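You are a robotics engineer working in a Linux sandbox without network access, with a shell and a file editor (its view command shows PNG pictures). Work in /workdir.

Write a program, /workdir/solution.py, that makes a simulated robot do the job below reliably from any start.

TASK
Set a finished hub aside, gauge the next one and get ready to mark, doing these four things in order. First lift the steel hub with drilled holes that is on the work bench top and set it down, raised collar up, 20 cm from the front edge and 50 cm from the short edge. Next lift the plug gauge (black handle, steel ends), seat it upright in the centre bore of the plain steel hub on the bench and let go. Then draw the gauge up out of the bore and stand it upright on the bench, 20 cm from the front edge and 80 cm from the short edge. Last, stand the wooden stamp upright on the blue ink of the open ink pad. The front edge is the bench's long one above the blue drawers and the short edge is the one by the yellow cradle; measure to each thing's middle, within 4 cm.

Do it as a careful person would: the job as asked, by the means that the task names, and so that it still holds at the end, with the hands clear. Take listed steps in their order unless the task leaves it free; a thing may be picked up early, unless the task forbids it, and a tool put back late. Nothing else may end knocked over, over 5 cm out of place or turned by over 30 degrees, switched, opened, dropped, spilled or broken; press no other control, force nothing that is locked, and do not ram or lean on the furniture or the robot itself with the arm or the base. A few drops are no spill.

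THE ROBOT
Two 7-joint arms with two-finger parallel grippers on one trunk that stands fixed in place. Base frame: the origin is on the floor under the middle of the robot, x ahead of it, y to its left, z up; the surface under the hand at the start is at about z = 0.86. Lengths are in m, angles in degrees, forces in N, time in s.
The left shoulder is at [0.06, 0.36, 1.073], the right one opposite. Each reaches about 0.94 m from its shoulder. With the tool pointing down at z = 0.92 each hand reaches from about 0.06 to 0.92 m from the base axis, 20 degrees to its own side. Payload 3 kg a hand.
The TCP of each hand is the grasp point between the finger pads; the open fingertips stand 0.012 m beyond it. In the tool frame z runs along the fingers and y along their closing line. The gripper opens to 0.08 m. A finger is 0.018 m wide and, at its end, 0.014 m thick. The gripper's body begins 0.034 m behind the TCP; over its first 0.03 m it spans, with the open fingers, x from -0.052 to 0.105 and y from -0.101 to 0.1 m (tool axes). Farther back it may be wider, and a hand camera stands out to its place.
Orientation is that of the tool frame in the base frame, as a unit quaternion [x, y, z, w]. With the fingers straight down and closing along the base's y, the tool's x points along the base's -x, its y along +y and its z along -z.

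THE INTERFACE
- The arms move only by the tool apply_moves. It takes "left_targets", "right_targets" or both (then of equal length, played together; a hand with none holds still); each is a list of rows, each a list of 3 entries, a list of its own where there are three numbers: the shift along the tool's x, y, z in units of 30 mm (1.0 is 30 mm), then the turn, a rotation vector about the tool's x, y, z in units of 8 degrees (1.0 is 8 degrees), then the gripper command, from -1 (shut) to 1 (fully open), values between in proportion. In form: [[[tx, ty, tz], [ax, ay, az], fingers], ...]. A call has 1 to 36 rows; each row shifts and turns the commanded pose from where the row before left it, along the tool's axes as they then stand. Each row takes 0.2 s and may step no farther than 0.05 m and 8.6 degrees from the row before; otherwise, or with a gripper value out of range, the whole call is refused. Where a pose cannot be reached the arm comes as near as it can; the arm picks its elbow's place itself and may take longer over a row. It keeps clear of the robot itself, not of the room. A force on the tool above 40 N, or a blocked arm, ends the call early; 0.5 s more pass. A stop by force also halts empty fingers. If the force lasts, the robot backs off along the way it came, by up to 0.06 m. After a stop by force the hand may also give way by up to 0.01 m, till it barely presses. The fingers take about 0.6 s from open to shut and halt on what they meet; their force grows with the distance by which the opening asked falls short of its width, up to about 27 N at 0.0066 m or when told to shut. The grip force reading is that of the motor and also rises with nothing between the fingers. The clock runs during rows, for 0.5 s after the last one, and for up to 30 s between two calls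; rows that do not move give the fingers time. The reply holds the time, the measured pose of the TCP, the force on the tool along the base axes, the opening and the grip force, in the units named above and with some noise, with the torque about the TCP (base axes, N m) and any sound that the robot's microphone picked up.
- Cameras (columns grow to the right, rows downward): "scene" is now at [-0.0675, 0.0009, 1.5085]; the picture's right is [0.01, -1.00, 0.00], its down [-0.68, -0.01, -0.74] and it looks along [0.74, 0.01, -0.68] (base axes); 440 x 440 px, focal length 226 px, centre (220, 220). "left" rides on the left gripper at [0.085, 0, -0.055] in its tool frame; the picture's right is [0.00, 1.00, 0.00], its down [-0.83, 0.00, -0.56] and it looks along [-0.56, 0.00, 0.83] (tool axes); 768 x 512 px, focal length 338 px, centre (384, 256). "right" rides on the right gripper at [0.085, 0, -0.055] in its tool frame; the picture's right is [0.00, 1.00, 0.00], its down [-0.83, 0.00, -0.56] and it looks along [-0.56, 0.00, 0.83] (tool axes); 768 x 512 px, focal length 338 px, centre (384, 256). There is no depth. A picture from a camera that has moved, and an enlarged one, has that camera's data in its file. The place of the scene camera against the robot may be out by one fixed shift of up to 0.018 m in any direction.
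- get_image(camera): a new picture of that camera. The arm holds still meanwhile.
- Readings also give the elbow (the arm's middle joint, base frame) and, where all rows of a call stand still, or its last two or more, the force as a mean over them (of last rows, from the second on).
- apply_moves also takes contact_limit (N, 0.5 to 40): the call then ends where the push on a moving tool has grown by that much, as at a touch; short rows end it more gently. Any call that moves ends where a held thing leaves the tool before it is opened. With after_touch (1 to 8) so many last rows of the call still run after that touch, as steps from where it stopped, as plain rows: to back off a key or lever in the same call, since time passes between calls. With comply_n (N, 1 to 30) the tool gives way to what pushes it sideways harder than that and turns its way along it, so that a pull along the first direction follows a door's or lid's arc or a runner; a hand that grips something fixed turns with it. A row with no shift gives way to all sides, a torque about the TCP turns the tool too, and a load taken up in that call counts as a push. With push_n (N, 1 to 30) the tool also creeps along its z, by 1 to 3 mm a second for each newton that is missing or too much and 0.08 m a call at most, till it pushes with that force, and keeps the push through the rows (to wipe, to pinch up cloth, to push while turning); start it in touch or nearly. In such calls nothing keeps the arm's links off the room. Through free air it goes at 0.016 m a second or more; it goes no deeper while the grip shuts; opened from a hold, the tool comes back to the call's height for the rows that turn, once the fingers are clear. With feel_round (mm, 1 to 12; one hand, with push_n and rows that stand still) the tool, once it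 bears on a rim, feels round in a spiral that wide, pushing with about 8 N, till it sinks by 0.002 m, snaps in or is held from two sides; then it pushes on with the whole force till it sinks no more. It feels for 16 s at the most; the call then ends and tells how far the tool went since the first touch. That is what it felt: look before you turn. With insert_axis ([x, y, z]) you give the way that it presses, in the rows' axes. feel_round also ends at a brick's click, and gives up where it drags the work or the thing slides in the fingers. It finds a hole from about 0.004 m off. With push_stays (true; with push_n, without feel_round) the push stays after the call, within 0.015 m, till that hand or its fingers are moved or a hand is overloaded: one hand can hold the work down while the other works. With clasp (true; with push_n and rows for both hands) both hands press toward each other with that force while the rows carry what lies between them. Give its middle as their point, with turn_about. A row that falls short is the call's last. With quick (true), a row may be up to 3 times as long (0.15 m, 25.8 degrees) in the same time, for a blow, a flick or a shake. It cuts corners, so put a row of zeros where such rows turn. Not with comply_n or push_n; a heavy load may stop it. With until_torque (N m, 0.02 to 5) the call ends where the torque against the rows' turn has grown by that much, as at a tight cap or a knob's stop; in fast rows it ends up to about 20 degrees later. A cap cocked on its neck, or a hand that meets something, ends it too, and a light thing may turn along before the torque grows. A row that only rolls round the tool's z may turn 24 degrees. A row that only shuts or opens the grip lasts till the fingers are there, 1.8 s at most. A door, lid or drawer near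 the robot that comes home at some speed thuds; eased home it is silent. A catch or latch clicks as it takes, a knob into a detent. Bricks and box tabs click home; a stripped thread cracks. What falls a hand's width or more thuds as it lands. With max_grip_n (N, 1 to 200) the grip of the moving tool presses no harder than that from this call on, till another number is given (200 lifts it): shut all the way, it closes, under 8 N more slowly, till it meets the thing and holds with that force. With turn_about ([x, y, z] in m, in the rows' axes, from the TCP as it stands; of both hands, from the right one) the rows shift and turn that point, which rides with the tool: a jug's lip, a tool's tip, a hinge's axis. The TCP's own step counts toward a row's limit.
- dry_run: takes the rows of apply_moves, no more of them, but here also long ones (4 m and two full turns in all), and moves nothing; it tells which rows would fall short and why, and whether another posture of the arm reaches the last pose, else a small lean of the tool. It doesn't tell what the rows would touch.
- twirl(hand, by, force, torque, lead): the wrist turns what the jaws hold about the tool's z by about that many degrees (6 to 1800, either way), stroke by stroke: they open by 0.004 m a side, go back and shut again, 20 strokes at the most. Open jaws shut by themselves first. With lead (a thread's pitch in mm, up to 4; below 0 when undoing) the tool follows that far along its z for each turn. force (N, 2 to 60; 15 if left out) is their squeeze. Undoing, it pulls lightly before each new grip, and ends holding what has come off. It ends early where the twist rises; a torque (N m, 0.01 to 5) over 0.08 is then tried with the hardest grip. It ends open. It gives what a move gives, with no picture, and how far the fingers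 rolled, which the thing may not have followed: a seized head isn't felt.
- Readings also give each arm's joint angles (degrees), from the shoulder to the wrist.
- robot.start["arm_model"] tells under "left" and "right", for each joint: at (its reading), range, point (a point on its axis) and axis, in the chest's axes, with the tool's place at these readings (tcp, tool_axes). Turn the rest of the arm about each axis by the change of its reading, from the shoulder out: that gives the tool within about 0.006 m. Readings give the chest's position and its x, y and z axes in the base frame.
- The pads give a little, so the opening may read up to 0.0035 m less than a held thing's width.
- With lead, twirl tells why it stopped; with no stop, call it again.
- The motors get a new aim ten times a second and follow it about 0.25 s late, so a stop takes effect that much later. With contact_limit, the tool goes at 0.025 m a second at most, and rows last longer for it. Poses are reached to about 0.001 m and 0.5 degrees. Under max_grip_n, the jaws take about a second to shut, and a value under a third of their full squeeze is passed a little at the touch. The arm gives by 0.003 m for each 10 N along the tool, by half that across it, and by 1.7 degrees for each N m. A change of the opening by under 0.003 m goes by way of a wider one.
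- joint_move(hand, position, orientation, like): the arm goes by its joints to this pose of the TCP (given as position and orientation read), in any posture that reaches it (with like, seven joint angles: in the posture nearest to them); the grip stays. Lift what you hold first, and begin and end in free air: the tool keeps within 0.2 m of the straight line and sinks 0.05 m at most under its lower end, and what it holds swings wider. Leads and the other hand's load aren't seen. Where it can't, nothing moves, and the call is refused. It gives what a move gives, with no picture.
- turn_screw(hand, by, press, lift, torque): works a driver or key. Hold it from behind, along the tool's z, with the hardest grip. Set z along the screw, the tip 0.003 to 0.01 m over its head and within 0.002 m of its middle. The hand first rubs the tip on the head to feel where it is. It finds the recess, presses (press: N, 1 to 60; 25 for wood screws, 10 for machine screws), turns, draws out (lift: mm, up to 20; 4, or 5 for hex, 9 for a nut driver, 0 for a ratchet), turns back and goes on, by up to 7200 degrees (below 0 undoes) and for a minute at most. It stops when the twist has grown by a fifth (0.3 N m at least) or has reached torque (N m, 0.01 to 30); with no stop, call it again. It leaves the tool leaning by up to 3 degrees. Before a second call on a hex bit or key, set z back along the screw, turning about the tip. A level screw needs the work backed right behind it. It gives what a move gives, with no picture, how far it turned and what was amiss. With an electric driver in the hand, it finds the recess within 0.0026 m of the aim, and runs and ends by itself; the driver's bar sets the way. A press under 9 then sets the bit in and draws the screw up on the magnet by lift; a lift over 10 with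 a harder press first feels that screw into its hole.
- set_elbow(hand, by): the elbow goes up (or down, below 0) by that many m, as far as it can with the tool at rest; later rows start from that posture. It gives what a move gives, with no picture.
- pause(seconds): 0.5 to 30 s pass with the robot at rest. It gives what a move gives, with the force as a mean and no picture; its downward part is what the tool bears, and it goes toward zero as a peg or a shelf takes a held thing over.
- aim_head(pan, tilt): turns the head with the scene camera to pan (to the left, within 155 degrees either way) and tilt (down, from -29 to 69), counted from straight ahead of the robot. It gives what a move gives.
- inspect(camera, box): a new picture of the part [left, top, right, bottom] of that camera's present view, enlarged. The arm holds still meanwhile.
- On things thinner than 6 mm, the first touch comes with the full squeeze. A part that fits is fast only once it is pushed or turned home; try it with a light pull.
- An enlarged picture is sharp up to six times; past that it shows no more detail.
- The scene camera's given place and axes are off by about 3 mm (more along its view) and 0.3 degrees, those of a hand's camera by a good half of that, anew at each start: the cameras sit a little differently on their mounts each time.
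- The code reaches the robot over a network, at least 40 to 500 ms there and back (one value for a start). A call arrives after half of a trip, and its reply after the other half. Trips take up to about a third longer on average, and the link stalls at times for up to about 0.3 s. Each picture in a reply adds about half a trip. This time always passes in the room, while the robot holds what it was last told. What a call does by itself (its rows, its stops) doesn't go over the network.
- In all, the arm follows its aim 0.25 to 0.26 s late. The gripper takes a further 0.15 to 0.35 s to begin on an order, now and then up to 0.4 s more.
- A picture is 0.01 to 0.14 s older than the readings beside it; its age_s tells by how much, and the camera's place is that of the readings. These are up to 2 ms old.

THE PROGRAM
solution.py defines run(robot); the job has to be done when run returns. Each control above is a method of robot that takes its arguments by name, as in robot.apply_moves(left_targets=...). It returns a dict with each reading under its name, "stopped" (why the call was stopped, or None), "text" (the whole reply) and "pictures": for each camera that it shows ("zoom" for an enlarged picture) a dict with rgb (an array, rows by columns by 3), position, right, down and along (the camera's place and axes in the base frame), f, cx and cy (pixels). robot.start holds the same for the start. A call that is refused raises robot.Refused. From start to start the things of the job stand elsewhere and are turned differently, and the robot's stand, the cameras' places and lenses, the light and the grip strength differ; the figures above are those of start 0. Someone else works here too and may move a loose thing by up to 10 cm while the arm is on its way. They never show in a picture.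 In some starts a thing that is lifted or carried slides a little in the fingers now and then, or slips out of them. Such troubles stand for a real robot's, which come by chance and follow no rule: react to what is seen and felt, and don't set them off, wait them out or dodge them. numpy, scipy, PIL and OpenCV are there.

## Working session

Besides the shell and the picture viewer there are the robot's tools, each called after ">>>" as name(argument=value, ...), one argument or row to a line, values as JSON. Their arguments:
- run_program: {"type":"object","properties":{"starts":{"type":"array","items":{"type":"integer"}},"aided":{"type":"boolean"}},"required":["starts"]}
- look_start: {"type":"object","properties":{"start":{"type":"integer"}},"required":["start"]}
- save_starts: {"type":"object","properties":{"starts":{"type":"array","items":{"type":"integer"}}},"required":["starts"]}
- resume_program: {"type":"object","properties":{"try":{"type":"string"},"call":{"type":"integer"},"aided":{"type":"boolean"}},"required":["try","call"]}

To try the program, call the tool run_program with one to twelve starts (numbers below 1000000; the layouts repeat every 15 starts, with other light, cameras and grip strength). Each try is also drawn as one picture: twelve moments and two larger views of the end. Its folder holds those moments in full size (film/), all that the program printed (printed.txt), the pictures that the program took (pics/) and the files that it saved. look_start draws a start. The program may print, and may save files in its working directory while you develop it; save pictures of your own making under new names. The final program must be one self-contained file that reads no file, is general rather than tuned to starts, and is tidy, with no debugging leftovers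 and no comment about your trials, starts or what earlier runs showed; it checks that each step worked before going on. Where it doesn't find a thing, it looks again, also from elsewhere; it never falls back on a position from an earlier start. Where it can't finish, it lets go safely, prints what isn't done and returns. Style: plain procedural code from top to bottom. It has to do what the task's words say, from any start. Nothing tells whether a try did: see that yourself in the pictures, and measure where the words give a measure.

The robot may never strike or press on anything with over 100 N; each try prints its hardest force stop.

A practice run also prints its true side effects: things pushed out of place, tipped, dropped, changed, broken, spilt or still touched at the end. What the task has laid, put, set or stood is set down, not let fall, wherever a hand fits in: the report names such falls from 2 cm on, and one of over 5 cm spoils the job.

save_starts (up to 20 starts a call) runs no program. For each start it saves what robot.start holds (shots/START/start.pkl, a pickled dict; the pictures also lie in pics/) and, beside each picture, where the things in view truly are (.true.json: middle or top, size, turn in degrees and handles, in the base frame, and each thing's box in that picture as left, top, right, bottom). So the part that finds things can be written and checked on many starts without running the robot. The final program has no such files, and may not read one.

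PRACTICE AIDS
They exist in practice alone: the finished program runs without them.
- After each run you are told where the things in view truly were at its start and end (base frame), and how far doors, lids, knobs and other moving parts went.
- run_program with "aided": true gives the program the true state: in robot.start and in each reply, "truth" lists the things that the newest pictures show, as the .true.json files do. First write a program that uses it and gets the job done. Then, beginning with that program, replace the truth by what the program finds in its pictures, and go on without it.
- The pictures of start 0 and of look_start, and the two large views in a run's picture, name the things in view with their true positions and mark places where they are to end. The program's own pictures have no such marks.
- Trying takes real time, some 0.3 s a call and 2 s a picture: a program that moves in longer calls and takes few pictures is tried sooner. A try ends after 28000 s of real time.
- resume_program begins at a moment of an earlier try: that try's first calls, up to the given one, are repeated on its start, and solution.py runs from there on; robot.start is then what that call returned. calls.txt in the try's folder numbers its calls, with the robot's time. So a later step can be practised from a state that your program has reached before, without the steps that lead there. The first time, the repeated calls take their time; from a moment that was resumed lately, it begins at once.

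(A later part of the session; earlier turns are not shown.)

>>> run_program(
  starts=[11,12,14,2,4,8,13],
  aided=true,
)

```text
start 11: the program ran to its end; ended at 505 s after 210 calls; force stops 0; side effects: none; picture: runs/056_start11/film.png
truly, at the start (base frame, m): drilled steel hub middle [0.691, 0.463, 0.877], turned -105.0 degrees; work bench top [0.69, -0.25, 0.86], turned -90.0 degrees; bore plug gauge middle [0.537, 0.109, 0.93], turned -15.0 degrees; hub bore top [0.762, 0.156, 0.86], turned 135.0 degrees; rubber stamp middle [0.443, -0.08, 0.899], turned -68.0 degrees; ink pad top [0.378, -0.235, 0.874], turned 172.0 degrees; small spray bottle trigger middle [0.911, 0.02, 1.04], turned to -0.0 degrees (shut 0.0, open 20.0); small spray bottle middle [0.94, 0.01, 0.972], turned -20.0 degrees; plain steel hub middle [0.762, 0.156, 0.877], turned 175.0 degrees; ink pad middle [0.373, -0.271, 0.868], turned 172.0 degrees; bolt middle [0.98, -0.26, 0.883], turned -2.0 degrees; left bench drawer middle [0.441, 0.25, 0.731], slid to 0.0 (shut 0.0, open 0.34); bolt middle [0.98, -0.29, 0.883], turned 0.0 degrees; steel parts dish middle [0.98, -0.29, 0.881], turned -90.0 degrees
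truly, at the end (base frame, m): drilled steel hub middle [0.47, 0.318, 0.877], turned -105.0 degrees; work bench top [0.69, -0.25, 0.86], turned -90.0 degrees; bore plug gauge middle [0.473, 0.018, 0.93], turned -17.0 degrees; hub bore top [0.762, 0.156, 0.86], turned 135.0 degrees; rubber stamp middle [0.377, -0.231, 0.913], turned -6.0 degrees; ink pad top [0.378, -0.235, 0.874], turned 172.0 degrees; feeder index button middle [0.675, -0.645, 0.93], slid to -0.0 (shut 0.0, open 0.004)
truly, parts that move: small spray bottle trigger turns from 0 (shut) to 20 (open) degrees: -0 at the start, -0 to -0 on the way, -0 at the end; left bench drawer slides from 0 (shut) to 340 (open) mm: 0 at the start, 0 to 0 on the way, 0 at the end; feeder index button slides from 0 (shut) to 4 (open) mm: -0 at the start, -0 to -0 on the way, -0 at the end; right bench drawer slides from 0 (shut) to 340 (open) mm: 0 at the start, 0 to 0 on the way, 0 at the end
Trying to stand the gauge on the bench: the gauge is not in the fingers
Trying to stand the stamp on the ink: the stamp is not in the fingers
Trying to stand the stamp on the ink: the stamp is not in the fingers
All four steps are done.

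start 12: the program ran to its end; ended at 684 s after 286 calls; force stops 0; side effects: none; picture: runs/056_start12/film.png
truly, at the start (base frame, m): drilled steel hub middle [0.724, 0.408, 0.877], turned -34.0 degrees; work bench top [0.74, -0.3, 0.86], turned -90.0 degrees; bore plug gauge middle [0.796, 0.166, 0.93], turned 68.0 degrees; hub bore top [0.783, -0.012, 0.86], turned 62.0 degrees; rubber stamp middle [0.402, -0.105, 0.899], turned -79.0 degrees; ink pad top [0.571, -0.404, 0.874], turned 18.0 degrees; ink pad middle [0.56, -0.369, 0.868], turned 18.0 degrees
truly, at the end (base frame, m): drilled steel hub middle [0.521, 0.269, 0.877], turned -34.0 degrees; work bench top [0.74, -0.3, 0.86], turned -90.0 degrees; bore plug gauge middle [0.52, -0.032, 0.93], turned -53.0 degrees; hub bore top [0.783, -0.012, 0.86], turned 62.0 degrees; rubber stamp middle [0.571, -0.403, 0.913], turned -160.0 degrees; ink pad top [0.571, -0.404, 0.874], turned 18.0 degrees
truly, parts that move: left bench drawer slides from 0 (shut) to 340 (open) mm: 0 at the start, 0 to 0 on the way, 0 at the end; small spray bottle trigger turns from 0 (shut) to 20 (open) degrees: -0 at the start, -0 to -0 on the way, -0 at the end; right bench drawer slides from 0 (shut) to 340 (open) mm: 0 at the start, 0 to 0 on the way, 0 at the end; feeder index button slides from 0 (shut) to 4 (open) mm: -0 at the start, -0 to -0 on the way, -0 at the end; mark button slides from 0 (shut) to 4 (open) mm: -0 at the start, -0 to -0 on the way, -0 at the end
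Trying to seat the gauge in the plain hub: the gauge is not in the fingers
Trying to seat the gauge in the plain hub: the gauge is not in the fingers
Trying to stand the gauge on the bench: the gauge is not in the fingers
Trying to stand the stamp on the ink: the stamp is not in the fingers
Trying to stand the stamp on the ink: the stamp is not in the fingers
All four steps are done.

start 14: the program ran to its end; ended at 615 s after 241 calls; force stops 0; side effects: none; picture: runs/056_start14/film.png
truly, at the start (base frame, m): drilled steel hub middle [0.645, 0.223, 0.877], turned -58.0 degrees; work bench top [0.79, -0.25, 0.86], turned -90.0 degrees; bore plug gauge middle [0.875, 0.076, 0.93], turned -148.0 degrees; hub bore top [0.711, -0.24, 0.86], turned -93.0 degrees; rubber stamp middle [0.513, -0.12, 0.899], turned 54.0 degrees; ink pad top [0.469, -0.401, 0.874], turned 56.0 degrees; ink pad middle [0.439, -0.381, 0.868], turned 56.0 degrees; plain steel hub middle [0.711, -0.24, 0.877], turned -53.0 degrees; left bench drawer middle [0.541, 0.25, 0.731], slid to 0.0 (shut 0.0, open 0.34); right bench drawer middle [0.541, -0.47, 0.731], slid to 0.0 (shut 0.0, open 0.34)
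truly, at the end (base frame, m): drilled steel hub middle [0.572, 0.319, 0.877], turned -59.0 degrees; work bench top [0.79, -0.25, 0.86], turned -90.0 degrees; bore plug gauge middle [0.569, 0.02, 0.93], turned -148.0 degrees; hub bore top [0.711, -0.24, 0.86], turned -93.0 degrees; rubber stamp middle [0.469, -0.4, 0.913], turned 56.0 degrees; ink pad top [0.469, -0.401, 0.874], turned 56.0 degrees; ink pad middle [0.439, -0.381, 0.868], turned 56.0 degrees
truly, parts that move: left bench drawer slides from 0 (shut) to 340 (open) mm: 0 at the start, 0 to 0 on the way, 0 at the end; right bench drawer slides from 0 (shut) to 340 (open) mm: 0 at the start, 0 to 0 on the way, 0 at the end; small spray bottle trigger turns from 0 (shut) to 20 (open) degrees: -0 at the start, -0 to -0 on the way, -0 at the end; feeder index button slides from 0 (shut) to 4 (open) mm: -0 at the start, -0 to -0 on the way, -0 at the end; mark button slides from 0 (shut) to 4 (open) mm: -0 at the start, -0 to -0 on the way, -0 at the end
Trying to seat the gauge in the plain hub: the gauge is not in the fingers
Trying to seat the gauge in the plain hub: the gauge is not in the fingers
Trying to stand the stamp on the ink: the stamp is not in the fingers
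Trying to stand the stamp on the ink: the stamp is not in the fingers
All four steps are done.

start 2: the program ran to its end; ended at 897 s after 355 calls; force stops 0; side effects: none; picture: runs/056_start2/film.png
truly, at the start (base frame, m): drilled steel hub middle [0.657, 0.223, 0.877], turned 36.0 degrees; work bench top [0.64, -0.25, 0.86], turned -90.0 degrees; bore plug gauge middle [0.888, -0.098, 0.93], turned -170.0 degrees; hub bore top [0.653, -0.14, 0.86], turned 16.0 degrees; rubber stamp middle [0.338, -0.24, 0.899], turned -26.0 degrees; ink pad top [0.356, -0.374, 0.874], turned -121.0 degrees; small spray bottle trigger middle [0.861, 0.02, 1.04], turned to -0.0 degrees (shut 0.0, open 20.0); plain steel hub middle [0.653, -0.14, 0.877], turned 56.0 degrees; ink pad middle [0.387, -0.392, 0.868], turned -121.0 degrees; small spray bottle middle [0.89, 0.01, 0.972], turned -20.0 degrees; wire brush middle [0.89, 0.27, 0.88], turned -87.0 degrees
truly, at the end (base frame, m): drilled steel hub middle [0.423, 0.316, 0.877], turned 37.0 degrees; work bench top [0.64, -0.25, 0.86], turned -90.0 degrees; bore plug gauge middle [0.42, 0.017, 0.93], turned 161.0 degrees; hub bore top [0.653, -0.14, 0.86], turned 16.0 degrees; rubber stamp middle [0.358, -0.375, 0.913], turned 56.0 degrees; ink pad top [0.356, -0.374, 0.874], turned -121.0 degrees; feeder index button middle [0.625, -0.645, 0.93], slid to -0.0 (shut 0.0, open 0.004); ink pad middle [0.387, -0.392, 0.868], turned -121.0 degrees; mark button middle [0.625, -0.718, 0.93], slid to -0.0 (shut 0.0, open 0.004)
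truly, parts that move: small spray bottle trigger turns from 0 (shut) to 20 (open) degrees: -0 at the start, -0 to -0 on the way, -0 at the end; feeder index button slides from 0 (shut) to 4 (open) mm: -0 at the start, -0 to -0 on the way, -0 at the end; mark button slides from 0 (shut) to 4 (open) mm: -0 at the start, -0 to -0 on the way, -0 at the end; left bench drawer slides from 0 (shut) to 340 (open) mm: 0 at the start, 0 to 0 on the way, 0 at the end; right bench drawer slides from 0 (shut) to 340 (open) mm: 0 at the start, 0 to 0 on the way, 0 at the end
Trying to seat the gauge in the plain hub: the gauge is not in the fingers
Trying to stand the gauge on the bench: the gauge is not in the fingers
Trying to stand the gauge on the bench: the gauge is not in sight where it was
Trying to stand the gauge on the bench: the gauge is not in the fingers
Trying to stand the gauge on the bench: the gauge is not in sight where it was
Trying to stand the gauge on the bench: the gauge is not in sight where it was
Trying to stand the stamp on the ink: the stamp is not in the fingers
Trying to stand the stamp on the ink: the stamp is not in the fingers
All four steps are done.

start 4: the program ran to its end; ended at 863 s after 329 calls; force stops 0; side effects: none; picture: runs/056_start4/film.png
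truly, at the start (base frame, m): drilled steel hub middle [0.715, 0.107, 0.877], turned -144.0 degrees; work bench top [0.69, -0.3, 0.86], turned -90.0 degrees; bore plug gauge middle [0.529, 0.099, 0.93], turned 7.0 degrees; hub bore top [0.7, -0.247, 0.86], turned -126.0 degrees; rubber stamp middle [0.421, -0.172, 0.899], turned 111.0 degrees; ink pad top [0.599, -0.42, 0.874], turned 156.0 degrees; ink pad middle [0.584, -0.453, 0.868], turned 156.0 degrees; plain steel hub middle [0.7, -0.247, 0.877], turned -86.0 degrees
truly, at the end (base frame, m): drilled steel hub middle [0.468, 0.272, 0.877], turned -141.0 degrees; work bench top [0.69, -0.3, 0.86], turned -90.0 degrees; bore plug gauge middle [0.47, -0.029, 0.93], turned 4.0 degrees; hub bore top [0.7, -0.247, 0.86], turned -126.0 degrees; rubber stamp middle [0.601, -0.419, 0.913], turned 156.0 degrees; ink pad top [0.599, -0.42, 0.874], turned 156.0 degrees
truly, parts that move: small spray bottle trigger turns from 0 (shut) to 20 (open) degrees: -0 at the start, -0 to -0 on the way, -0 at the end; left bench drawer slides from 0 (shut) to 340 (open) mm: 0 at the start, 0 to 0 on the way, 0 at the end; right bench drawer slides from 0 (shut) to 340 (open) mm: 0 at the start, 0 to 0 on the way, 0 at the end; feeder index button slides from 0 (shut) to 4 (open) mm: -0 at the start, -0 to -0 on the way, -0 at the end; mark button slides from 0 (shut) to 4 (open) mm: -0 at the start, -0 to -0 on the way, -0 at the end
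Trying to seat the gauge in the plain hub: the gauge is not in the fingers
Trying to seat the gauge in the plain hub: the gauge is not in the fingers
Trying to seat the gauge in the plain hub: the gauge is not in the fingers
Trying to seat the gauge in the plain hub: the gauge is not in the fingers
Trying to stand the stamp on the ink: the stamp is not in the fingers
Trying to stand the stamp on the ink: the stamp is not in the fingers
All four steps are done.

start 8: the program ran to its end; ended at 973 s after 364 calls; force stops 0; side effects: none; picture: runs/056_start8/film.png
truly, at the start (base frame, m): drilled steel hub middle [0.728, 0.063, 0.877], turned 118.0 degrees; work bench top [0.74, -0.3, 0.86], turned -90.0 degrees; bore plug gauge middle [0.55, -0.077, 0.93], turned -104.0 degrees; hub bore top [0.733, -0.323, 0.86], turned -164.0 degrees; rubber stamp middle [0.563, -0.15, 0.899], turned 83.0 degrees; ink pad top [0.571, -0.543, 0.874], turned 93.0 degrees; ink pad middle [0.535, -0.545, 0.868], turned 93.0 degrees; plain steel hub middle [0.733, -0.323, 0.877], turned -124.0 degrees; small spray bottle trigger middle [0.961, -0.03, 1.04], turned to -0.0 degrees (shut 0.0, open 20.0); left bench drawer middle [0.491, 0.2, 0.731], slid to 0.0 (shut 0.0, open 0.34)
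truly, at the end (base frame, m): drilled steel hub middle [0.521, 0.27, 0.877], turned 118.0 degrees; work bench top [0.74, -0.3, 0.86], turned -90.0 degrees; bore plug gauge middle [0.519, -0.029, 0.93], turned -105.0 degrees; hub bore top [0.733, -0.323, 0.86], turned -164.0 degrees; rubber stamp middle [0.567, -0.543, 0.913], turned 94.0 degrees; ink pad top [0.571, -0.543, 0.874], turned 93.0 degrees; ink pad middle [0.535, -0.545, 0.868], turned 93.0 degrees
truly, parts that move: small spray bottle trigger turns from 0 (shut) to 20 (open) degrees: -0 at the start, -0 to -0 on the way, -0 at the end; left bench drawer slides from 0 (shut) to 340 (open) mm: 0 at the start, 0 to 0 on the way, 0 at the end; right bench drawer slides from 0 (shut) to 340 (open) mm: 0 at the start, 0 to 0 on the way, 0 at the end; reset button slides from 0 (shut) to 4 (open) mm: -0 at the start, -0 to -0 on the way, -0 at the end; feeder index button slides from 0 (shut) to 4 (open) mm: -0 at the start, -0 to -0 on the way, -0 at the end; fixture clamp switch turns from 0 (shut) to 90 (open) degrees: 0 at the start, 0 to 0 on the way, 0 at the end; main switch turns from 0 (shut) to 90 (open) degrees: 90 at the start, 90 to 90 on the way, 90 at the end
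Trying to seat the gauge in the plain hub: the gauge is not in the fingers
Trying to stand the gauge on the bench: the gauge is not in the fingers
Trying to stand the stamp on the ink: the stamp is not in the fingers
Trying to stand the stamp on the ink: the fingers met something on their way to the stamp
Trying to stand the stamp on the ink: the fingers met something on their way to the stamp
Trying to stand the stamp on the ink: the fingers met something on their way to the stamp
Trying to stand the stamp on the ink: the fingers met something on their way to the stamp
Trying to stand the stamp on the ink: the stamp is not in the fingers
All four steps are done.

start 13: the program ran to its end; ended at 782 s after 300 calls; force stops 0; side effects: none; picture: runs/056_start13/film.png
truly, at the start (base frame, m): drilled steel hub middle [0.704, 0.16, 0.877], turned 166.0 degrees; work bench top [0.69, -0.25, 0.86], turned -90.0 degrees; bore plug gauge middle [0.606, -0.028, 0.93], turned 167.0 degrees; hub bore top [0.779, -0.257, 0.86], turned -37.0 degrees; rubber stamp middle [0.617, -0.259, 0.899], turned 105.0 degrees; ink pad top [0.362, -0.344, 0.874], turned -74.0 degrees; ink pad middle [0.397, -0.334, 0.868], turned -74.0 degrees; left bench drawer middle [0.441, 0.25, 0.731], slid to 0.0 (shut 0.0, open 0.34); plain steel hub middle [0.779, -0.257, 0.877], turned 3.0 degrees; right bench drawer middle [0.441, -0.47, 0.731], slid to 0.0 (shut 0.0, open 0.34); wire brush middle [0.94, 0.27, 0.88], turned -87.0 degrees
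truly, at the end (base frame, m): drilled steel hub middle [0.472, 0.32, 0.877], turned 166.0 degrees; work bench top [0.69, -0.25, 0.86], turned -90.0 degrees; bore plug gauge middle [0.47, 0.021, 0.93], turned 167.0 degrees; hub bore top [0.779, -0.257, 0.86], turned -37.0 degrees; rubber stamp middle [0.361, -0.346, 0.913], turned -71.0 degrees; ink pad top [0.361, -0.348, 0.874], turned -80.0 degrees; ink pad middle [0.396, -0.342, 0.868], turned -80.0 degrees; feeder index button middle [0.675, -0.645, 0.93], slid to -0.0 (shut 0.0, open 0.004)
truly, parts that move: left bench drawer slides from 0 (shut) to 340 (open) mm: 0 at the start, 0 to 0 on the way, 0 at the end; right bench drawer slides from 0 (shut) to 340 (open) mm: 0 at the start, 0 to 0 on the way, 0 at the end; feeder index button slides from 0 (shut) to 4 (open) mm: -0 at the start, -0 to -0 on the way, -0 at the end; small spray bottle trigger turns from 0 (shut) to 20 (open) degrees: -0 at the start, -0 to -0 on the way, -0 at the end; mark button slides from 0 (shut) to 4 (open) mm: -0 at the start, -0 to -0 on the way, -0 at the end
Trying to seat the gauge in the plain hub: the gauge is not in the fingers
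Trying to stand the gauge on the bench: the gauge is not in the fingers
Trying to stand the stamp on the ink: the stamp is not in the fingers
Trying to stand the stamp on the ink: the stamp is not in the fingers
Trying to stand the stamp on the ink: the stamp is not in the fingers
All four steps are done.
```

```bash
cd /workdir && cat > dev/scan2.sh <<'E'
#!/bin/bash
for d in "$@"; do echo "== $d"; grep -E "While testing|WAYOUT|REACH|UNSEEN|dry: [lr]|SAY While (dr|set)" $d/log.txt | cut -c1-130 | uniq -w 40; grep -E "TRUTH (bore|rubber)" $d/log.txt | awk '{t=$NF; sub(/\)/,"",t); if (t+0>20) print}' | sed 's/.*TRUTH //; s/([^>]*->//' | cut -c1-100; grep PLAN $d/log.txt | awk '{for(i=1;i<=NF;i++) if($i=="cost" && $(i+1)>4) print}'; done
E
chmod +x dev/scan2.sh; dev/scan2.sh runs/056_*
```

```text
== runs/056_start11
SAY While testing: drop gauge [0.564 0.062 1.038]
SAY While testing: drop stamp [ 0.438 -0.092  0.957]
SAY While testing: drop stamp [ 0.392 -0.194  0.956]
== runs/056_start12
SAY While testing: drop gauge [ 0.666 -0.022  1.037]
SAY While testing: drop stamp [ 0.518 -0.317  0.957]
SAY While testing: drop stamp [ 0.554 -0.365  0.955]
bore plug gauge  ([0.587, -0.032, 0.883], 98.0, 90)
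== runs/056_start13
SAY While testing: drop gauge [ 0.639 -0.07   1.04 ]
SAY While testing: drop gauge [ 0.604 -0.099  1.043]
SAY While testing: drop stamp [ 0.477 -0.305  0.958]
SAY While testing: drop stamp [ 0.423 -0.337  0.957]
rubber stamp  ([0.51, -0.297, 0.876], 104.0, 89)
rubber stamp  ([0.542, -0.375, 0.876], 107.0, 89)
rubber stamp  ([0.464, -0.302, 0.877], -55.0, 94)
PLAN stamp right cost 8.4 lean 45 cam -165 q[ -2  31  14 105  -9  90   1]
PLAN stamp right cost 7.4 lean 5 cam 17 q[ -23   13   22  134  -10   39 -190]
== runs/056_start14
SAY While testing: drop gauge [0.843 0.016 1.038]
SAY While testing: drop gauge [ 0.804 -0.06   1.038]
SAY While testing: drop stamp [ 0.493 -0.259  0.956]
SAY While testing: drop stamp [ 0.482 -0.272  0.957]
== runs/056_start2
SAY While testing: drop gauge [ 0.453 -0.005  1.038]
      dry: WAYOUT left None [ 21.  18. 116.] lean 41 share 0.3
      dry: WAYOUT right gauge [ 48.  12. 104.] lean 69 share 0.3
SAY While testing: drop stamp [ 0.349 -0.334  0.956]
      dry: left hand would fall short: row 18, 19, 20, 21, 22, 23, 24, 25, 26, 27, 28, 29, 30, 31 (row 18: the arm would meet the 
SAY While testing: drop stamp [ 0.396 -0.276  0.95 ]
      dry: WAYOUT left None [ 52.   8. 101.] lean 73 share 0.3
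bore plug gauge  ([0.389, -0.069, 0.883], 132.0, 90)
bore plug gauge  ([0.397, -0.064, 0.883], 132.0, 90)
rubber stamp  ([0.268, -0.303, 0.876], 49.0, 89)
PLAN gauge right cost 4.5 lean 5 cam -136 q[ 17  -7  26 162   9  20 -10]
== runs/056_start4
SAY While testing: drop gauge [0.557 0.043 1.037]
SAY While testing: drop gauge [ 0.615 -0.076  1.038]
SAY While testing: drop stamp [ 0.447 -0.209  0.956]
      dry: left hand would fall short: row 13, 14, 15, 16, 17, 18, 19, 20, 21, 22, 23, 24 (row 13: the arm would meet the other ar
      dry: WAYOUT left stamp [ 45.   5. 108.] lean 63 share 0.3
SAY While testing: drop stamp [ 0.421 -0.26   0.957]
rubber stamp  ([0.398, -0.224, 0.876], 95.0, 89)
PLAN stamp left cost 5.6 lean 25 cam -174 q[-70 -46 131 107  14  35  67]
PLAN stamp right cost 4.9 lean 15 cam -50 q[  -1  -18   22  161   30   45 -133]
== runs/056_start8
SAY While testing: drop gauge [ 0.637 -0.109  1.038]
SAY While testing: drop gauge [ 0.7   -0.165  1.039]
SAY While testing: drop stamp [ 0.567 -0.286  0.957]
      dry: WAYOUT right stamp [-67. -49. 107.] lean 58 share 0.6
SAY While testing: drop stamp [ 0.562 -0.306  0.958]
rubber stamp  ([0.617, -0.269, 0.876], 107.0, 89)
PLAN stamp right cost 25.6 lean 5 cam 3 q[   4   23    6  116   -3   46 -172]
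PLAN stamp right cost 34.5 lean 5 cam 2 q[  -2   24   11  116   -6   46 -169]
PLAN stamp right cost 31.5 lean 5 cam 2 q[ -20   27   30  116  -17   47 -161]
PLAN stamp right cost 39.7 lean 5 cam 3 q[ -32   32   44  115  -28   50 -155]
PLAN stamp right cost 40.1 lean 35 cam 167 q[-131  -62  117   84   51  104   -9]
```

```bash
cd /workdir && ls && ls src dev && wc -l src/*.py && cat dev/build.sh
```

```text
__pycache__
data
dev
final_v46.py
pics
runs
shots
solution.py
src
src_old_hook
src_v33
src_v41
src_v45
start0
dev:
a.png
base.py
build.sh
drops.py
exp1.py
exp10.py
exp11.py
exp12.py
exp13.py
exp14.py
exp2.py
exp3.py
exp4.py
exp5.py
exp6.py
exp7.py
exp8.py
exp9.py
fing.py
h0.png
h1.png
load.py
log.py
m1.png
m2.png
mem.py
mock.py
moved.py
perturb.py
prof.py
resume.py
scan.sh
scan2.sh
show.py
sub.py
t0.py
t1.py
t10.py
t11.py
t12.png
t12.py
t13.py
t14.png
t14.py
t15.png
t15.py
t16.py
t17.png
t17.py
t18.py
t19.py
t2.py
t20.py
t21.py
t22.py
t23.py
t24.py
t25.py
t26.py
t27.py
t28.py
t29.py
t3.py
t30.py
t31.py
t4.py
t5.py
t6.py
t7.py
t8.py
t9.py
truth.py
unseen.png
v1.png
v2.png

src:
p0_head.py
p1_pictures.py
p2_find.py
p3_map.py
p4_paths.py
p5_robot.py
p6_plans.py
p7_steps.py
  109 src/p0_head.py
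  182 src/p1_pictures.py
  414 src/p2_find.py
   81 src/p3_map.py
  218 src/p4_paths.py
  205 src/p5_robot.py
  161 src/p6_plans.py
  384 src/p7_steps.py
 1754 total
#!/bin/bash
cd /workdir; cat src/p*.py > solution.py; [ "$1" = final ] || cat dev/log.py >> solution.py; python -m py_compile solution.py && wc -l solution.py
```

```bash
cd /workdir && cat src/p0_head.py src/p1_pictures.py
```

```text
"""Set the drilled hub aside, gauge the plain hub, stand the gauge down and ink the stamp.

Lengths are in metres, angles in degrees and forces in newtons. A pose is a pair of a position
and a rotation matrix in the base frame. The origin of a thing is the middle of its underside.
"""
import itertools

import cv2
import numpy as np
from scipy import ndimage
from scipy.spatial.transform import Rotation

HANDS = ("left", "right")
THINGS = ("drilled hub", "plain hub", "gauge", "stamp", "ink")
UP = np.array([0.0, 0.0, 1.0])
BENCH_Z = 0.86

# Round things as stacks of cylinders: (radius, bottom, top).
HUB_RADIUS = 0.095
BORE_RADIUS = 0.023
HUB = [(0.0945, 0.0, 0.0135), (0.0375, 0.0135, 0.0335)]
HUB_CHAMFERS = [((0.0245, 0.034), (0.023, 0.0325)), ((0.0365, 0.034), (0.038, 0.0325)),
                ((0.0932, 0.014), (0.095, 0.0122))]
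HUB_HOLES = [(0.013, 0.066, 0), (0.006, 0.078, 30), (0.006, 0.078, 60), (0.0045, 0.054, 45)]
GAUGE = [(0.0229, 0.0012, 0.029), (0.010, 0.030, 0.125), (0.0229, 0.126, 0.140)]
GAUGE_BANDS = [(0.0107, 0.0353), (0.010, 0.0413), (0.0105, 0.1133), (0.0105, 0.118)]
STAMP_BASE = (0.0305, 0.014, 0.017)
STAMP_KNOB = [(0.008, 0.018), (0.007, 0.036), (0.011, 0.046), (0.016, 0.058), (0.015, 0.067),
              (0.009, 0.074), (0.002, 0.077)]
INK_SIZE = (0.096, 0.058)
INK_HEIGHT = 0.014

# The heights on which a thing's foot and its top may rest once it has been dropped.
ON_BENCH = [(0.0, 0.0)]
FLOORS = {"gauge": list(itertools.product((0.0, 0.007, 0.014, 0.021, 0.028, 0.034), repeat=2)),
          "stamp": list(itertools.product((0.0, INK_HEIGHT), repeat=2))}

OPEN, SHUT = 1.0, -1.0

# Where each thing is gripped, the gap and the command that hold it, the leans of the hand by
# preference, and the push that tells that the thing is down. The hub is too heavy for the pads,
# so the fingers are spread inside its bore, where their backs bite harder.
GRIPS = {
    "drilled hub": {"height": 0.030, "gap": 0.014, "hold": OPEN, "leans": (0, 5, 10, 16), "touch": 12},
    "gauge": {"height": 0.131, "gap": 0.046, "hold": SHUT, "leans": (20, 12, 30, 40, 50, 58), "touch": 5},
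    "stamp": {"height": 0.059, "gap": 0.031, "hold": SHUT, "leans": (15, 0, 30, 45), "touch": 3},
}


class Trouble(Exception):
    """A step did not go as planned."""


# ---------------------------------------------------------------- geometry

def unit(vector):
    return vector / np.maximum(np.linalg.norm(vector, axis=-1, keepdims=True), 1e-9)


def turn(axis, degrees):
    return Rotation.from_rotvec(unit(np.asarray(axis, float)) * np.radians(degrees)).as_matrix()


def turn_onto(first, second):
    return turn(np.cross(first, second), angle_between(first, second))


def heading(degrees):
    return np.array([np.cos(np.radians(degrees)), np.sin(np.radians(degrees)), 0.0])


def bearing(vector):
    return float(np.degrees(np.arctan2(vector[1], vector[0])))


def angle_between(first, second):
    return float(np.degrees(np.arccos(np.clip(unit(first) @ unit(second), -1, 1))))


def turn_between(first, second):
    return float(np.degrees(Rotation.from_matrix(first.T @ second).magnitude()))


def on_bench(point, height=0.0):
    return np.array([point[0], point[1], BENCH_Z + height])


def flat_distance(first, second):
    return float(np.hypot(first[0] - second[0], first[1] - second[1]))


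def circle(radius, height, count):
    angles = np.linspace(0, 2 * np.pi, count, endpoint=False)
    return np.stack([radius * np.cos(angles), radius * np.sin(angles), np.full(count, height)], 1)


def box_corners(*axes):
    return np.array(list(itertools.product(*axes)), float)


def best_on_grid(score, start, spans, counts):
    """Maximise a vectorised score on ever finer grids round the best point so far."""
    best, spans = np.array(start, float), np.array(spans, float)
    for count in counts:
        grid = best + np.array(list(itertools.product(*[np.unique(np.linspace(-s, s, count)) for s in spans])))
        scores = score(grid)
        best, spans = grid[np.argmax(scores)], spans * 2.5 / (count - 1)
    return best, float(np.max(scores))


# ---------------------------------------------------------------- pictures

def project(view, points):
    offset = points - view["position"]
    scale = view["f"] / np.maximum(offset @ view["along"], 1e-3)
    return np.stack([view["cx"] - 0.5 + scale * (offset @ view["right"]),
                     view["cy"] - 0.5 + scale * (offset @ view["down"])], -1)


def rays(view, pixels):
    """Directions through pixels, scaled to unit depth."""
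    return (view["along"] + (pixels[..., :1] + 0.5 - view["cx"]) / view["f"] * view["right"]
            + (pixels[..., 1:] + 0.5 - view["cy"]) / view["f"] * view["down"])


def at_height(view, pixels, height):
    """Where the rays through pixels meet a level plane that high above the bench."""
    ray = rays(view, np.asarray(pixels, float))
    drop = BENCH_Z + height - view["position"][2]
    return view["position"] + ray * drop / np.minimum(ray[..., 2:], -1e-3)


def sample(view, image, points):
    """Values of an image of this view at 3D points; zero outside the picture."""
    pixels = np.clip(project(view, points), -1e4, 1e4).astype(np.float32)
    values = cv2.remap(np.asarray(image, np.float32), pixels.reshape(-1, pixels.shape[-2], 2), None, cv2.INTER_LINEAR)
    return values.reshape(pixels.shape[:-1] + image.shape[2:])


def silhouette(view, hulls):
    mask = np.zeros(view["rgb"].shape[:2], np.uint8)
    for points in hulls:
        pixels = np.round(np.clip(project(view, points), -4000, 4000) * 16).astype(np.int32)
        cv2.fillConvexPoly(mask, cv2.convexHull(pixels), 1, shift=4)
    return mask


def finger_hulls(pose, gap):
    hulls = []
    for side in (1, -1):
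        pad = box_corners((-0.011, 0.011), (gap / 2 - 0.003, gap / 2 + 0.017), (-0.008, 0.013))
        shank = np.vstack([box_corners((-0.011, 0.011), (gap / 2 + 0.006, gap / 2 + 0.018), (-0.004,)),
                           box_corners((-0.014, 0.014), (gap / 2 + 0.004, gap / 2 + 0.046), (-0.045,))])
        hulls += [pose[0] + (part * (1, side, 1)) @ pose[1].T for part in (pad, shank)]
    return hulls


def camera_axes(picture):
    return Rotation.from_matrix(np.column_stack([picture[k] for k in ("right", "down", "along")])).as_matrix()


def new_lens(picture, pose):
    """How a hand camera is said to sit on its tool, with no corrections yet."""
    return {"place": pose[1].T @ (picture["position"] - pose[0]), "axes": pose[1].T @ camera_axes(picture),
            "shift": np.zeros(3), "gain": np.ones(3)}


def make_view(picture, gap, lens):
    """A hand camera's picture with its place and colours corrected and the fingers masked."""
    rotation = camera_axes(picture) @ lens["axes"].T
    view = dict(picture, picture=picture, gap=gap, pose=(picture["position"] - rotation @ lens["place"], rotation))
    view["position"] = picture["position"] + rotation @ lens["shift"]
    view["image"] = picture["rgb"].astype(np.float32) * lens["gain"].astype(np.float32)
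    view["free"] = 1 - silhouette(view, finger_hulls(view["pose"], gap)).astype(np.float32)
    return view


def level_grid(xs, ys, height):
    return np.stack(np.broadcast_arrays(xs[:, None], ys[None, :], BENCH_Z + height), -1)


def calibrate_lens(views, lens):
    """Colour gains that make the bench mid grey, and the camera's offset from its given place.

    The offset is found from the borders between the black pads and the grey fingers.
    """
    first = views[0]
    bench = level_grid(np.arange(0.42, 0.85, 0.01), np.arange(-0.5, 0.55, 0.01), 0.0)
    colours = np.vstack([sample(view, view["image"], bench)[sample(view, view["free"], bench) > 0.99]
                         for view in views])
    gain = 128 / np.maximum(np.median(colours, 0), 10)

    grey = cv2.GaussianBlur(np.median([view["image"].mean(2) for view in views], 0), (0, 0), 1.0)
    run = np.linspace(0.12, 0.88, 12)[:, None]
    corner = np.array([0.009, first["gap"] / 2 + 0.0092, -0.005])
    border = np.vstack([corner + run * (0, 0, 0.0155), corner + run * (-0.018, 0, 0)])
    position, rotation = first["pose"]

    def contrast(shifts):
        total = 0
        for side, outward in itertools.product((1, -1), (1, -1)):
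            points = (border + (0, outward * 0.0005, 0)) * (1, side, 1) - shifts[:, None]
            total = total + outward * sample(first, grey, position + points @ rotation.T).mean(1)
        return total

    shift, _ = best_on_grid(contrast, np.zeros(3), [0.005] * 3, (17, 7, 7))
    return {"gain": lens["gain"] * gain, "shift": lens["shift"] + shift}


def edge_field(view, blur):
    """Per pixel, the direction of the edge as a doubled angle, weighted by its soft strength."""
    key = ("edges", blur)
    if key not in view:
        brightness_and_tint = np.array([[1 / 3, 1 / 3, 1 / 3], [2, -4, 2]], np.float32)
        image = cv2.GaussianBlur(view["image"] @ brightness_and_tint.T, (0, 0), blur)
        gx = cv2.Sobel(image, cv2.CV_32F, 1, 0, scale=blur / 8)
        gy = cv2.Sobel(image, cv2.CV_32F, 0, 1, scale=blur / 8)
        xx, yy, xy = (gx * gx).sum(2), (gy * gy).sum(2), (gx * gy).sum(2)
        strength = np.sqrt(xx + yy) + 1e-3
        weight = view["free"] / (strength * (strength + 6))
        view[key] = np.dstack([(xx - yy) * weight, 2 * xy * weight])
    return view[key]


def edge_support(view, blur, points, tangents):
    """How well the picture shows an edge at each 3D point that runs along its tangent."""
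    run = unit(project(view, points + 0.001 * tangents) - project(view, points))
    field = sample(view, edge_field(view, blur), points)
    return -(field[..., 0] * (run[..., 0] ** 2 - run[..., 1] ** 2)
             + field[..., 1] * 2 * run[..., 0] * run[..., 1])


def hidden_by(cylinder, points, eye):
    radius, bottom, top = cylinder
    ray = eye - points
    a = np.maximum((ray[..., :2] ** 2).sum(-1), 1e-12)
    b = (ray[..., :2] * points[..., :2]).sum(-1)
    c = (points[..., :2] ** 2).sum(-1) - (radius - 0.0005) ** 2
    root = np.sqrt(np.maximum(b * b - a * c, 0))
    rise = np.where(np.abs(ray[..., 2]) < 1e-9, 1e-9, ray[..., 2])
    ends = np.sort([(bottom + 0.0005 - points[..., 2]) / rise, (top - 0.0005 - points[..., 2]) / rise], 0)
    enter = np.maximum(np.maximum((-b - root) / a, ends[0]), 0)
    return np.minimum(np.minimum((-b + root) / a, ends[1]), 1) > enter + 1e-6


def outline(cylinders, eye, rings=()):
    """Visible edge points and their tangents of a stack of cylinders, in its own frame."""
    points, tangents = [], []
    for radius, height in [(c[0], z) for c in cylinders for z in c[1:]] + list(rings):
        ring = circle(radius, height, int(np.clip(radius * 1800, 16, 72)))
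        points.append(ring)
        tangents.append(unit(np.cross(UP, ring)))
    for radius, bottom, top in cylinders:
        distance = np.hypot(*eye[:2])
        if distance > radius * 1.5:
            for side in (1, -1):
                flank = radius * heading(bearing(eye) + side * np.degrees(np.arccos(radius / distance)))
                heights = np.arange(bottom + 0.002, top, 0.004)
                points.append(flank + heights[:, None] * UP)
                tangents.append(np.tile(UP, (len(heights), 1)))
    points, tangents = np.vstack(points), np.vstack(tangents)
    seen = ~np.any([hidden_by(cylinder, points, eye) for cylinder in cylinders], 0)
    return points[seen], tangents[seen]


def colour_masks(view):
    """Masks of the colours by which the things are known."""
    if "masks" not in view:
        image = cv2.GaussianBlur(view["image"], (0, 0), 0.7)
        hue, saturation, value = cv2.split(cv2.cvtColor(image / 255, cv2.COLOR_RGB2HSV))
        chroma = saturation * value
        masks = {
            "green": (hue > 95) & (hue < 165) & (saturation > 0.3) & (chroma > 0.08),
            "red": ((hue > 335) | (hue < 14)) & (saturation > 0.4) & (chroma > 0.08),
            "blue": (hue > 205) & (hue < 245) & (saturation > 0.33) & (chroma > 0.15),
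            "wood": (hue > 14) & (hue < 42) & (saturation > 0.22) & (saturation < 0.8) & (chroma > 0.09),
            "black": (value < 0.28) & (chroma < 0.1),
            "steel": (saturation < 0.3) & ((image @ (0.5, -1, 0.5) > 4.5 * value) | (view["rgb"].max(2) > 250)),
        }
        for colour in ("green", "red"):
            masks["near " + colour] = ndimage.maximum_filter(masks[colour], 3)
        view["masks"] = {name: mask & (view["free"] > 0) for name, mask in masks.items()}
    return view["masks"]


def blobs(mask, least):
    """Middles and pixel lists of the connected patches of a mask."""
    count, labels, stats, middles = cv2.connectedComponentsWithStats(mask.astype(np.uint8))
    return [(middles[i], np.argwhere(labels == i)[:, ::-1].astype(float))
            for i in range(1, count) if stats[i, cv2.CC_STAT_AREA] >= least]
```

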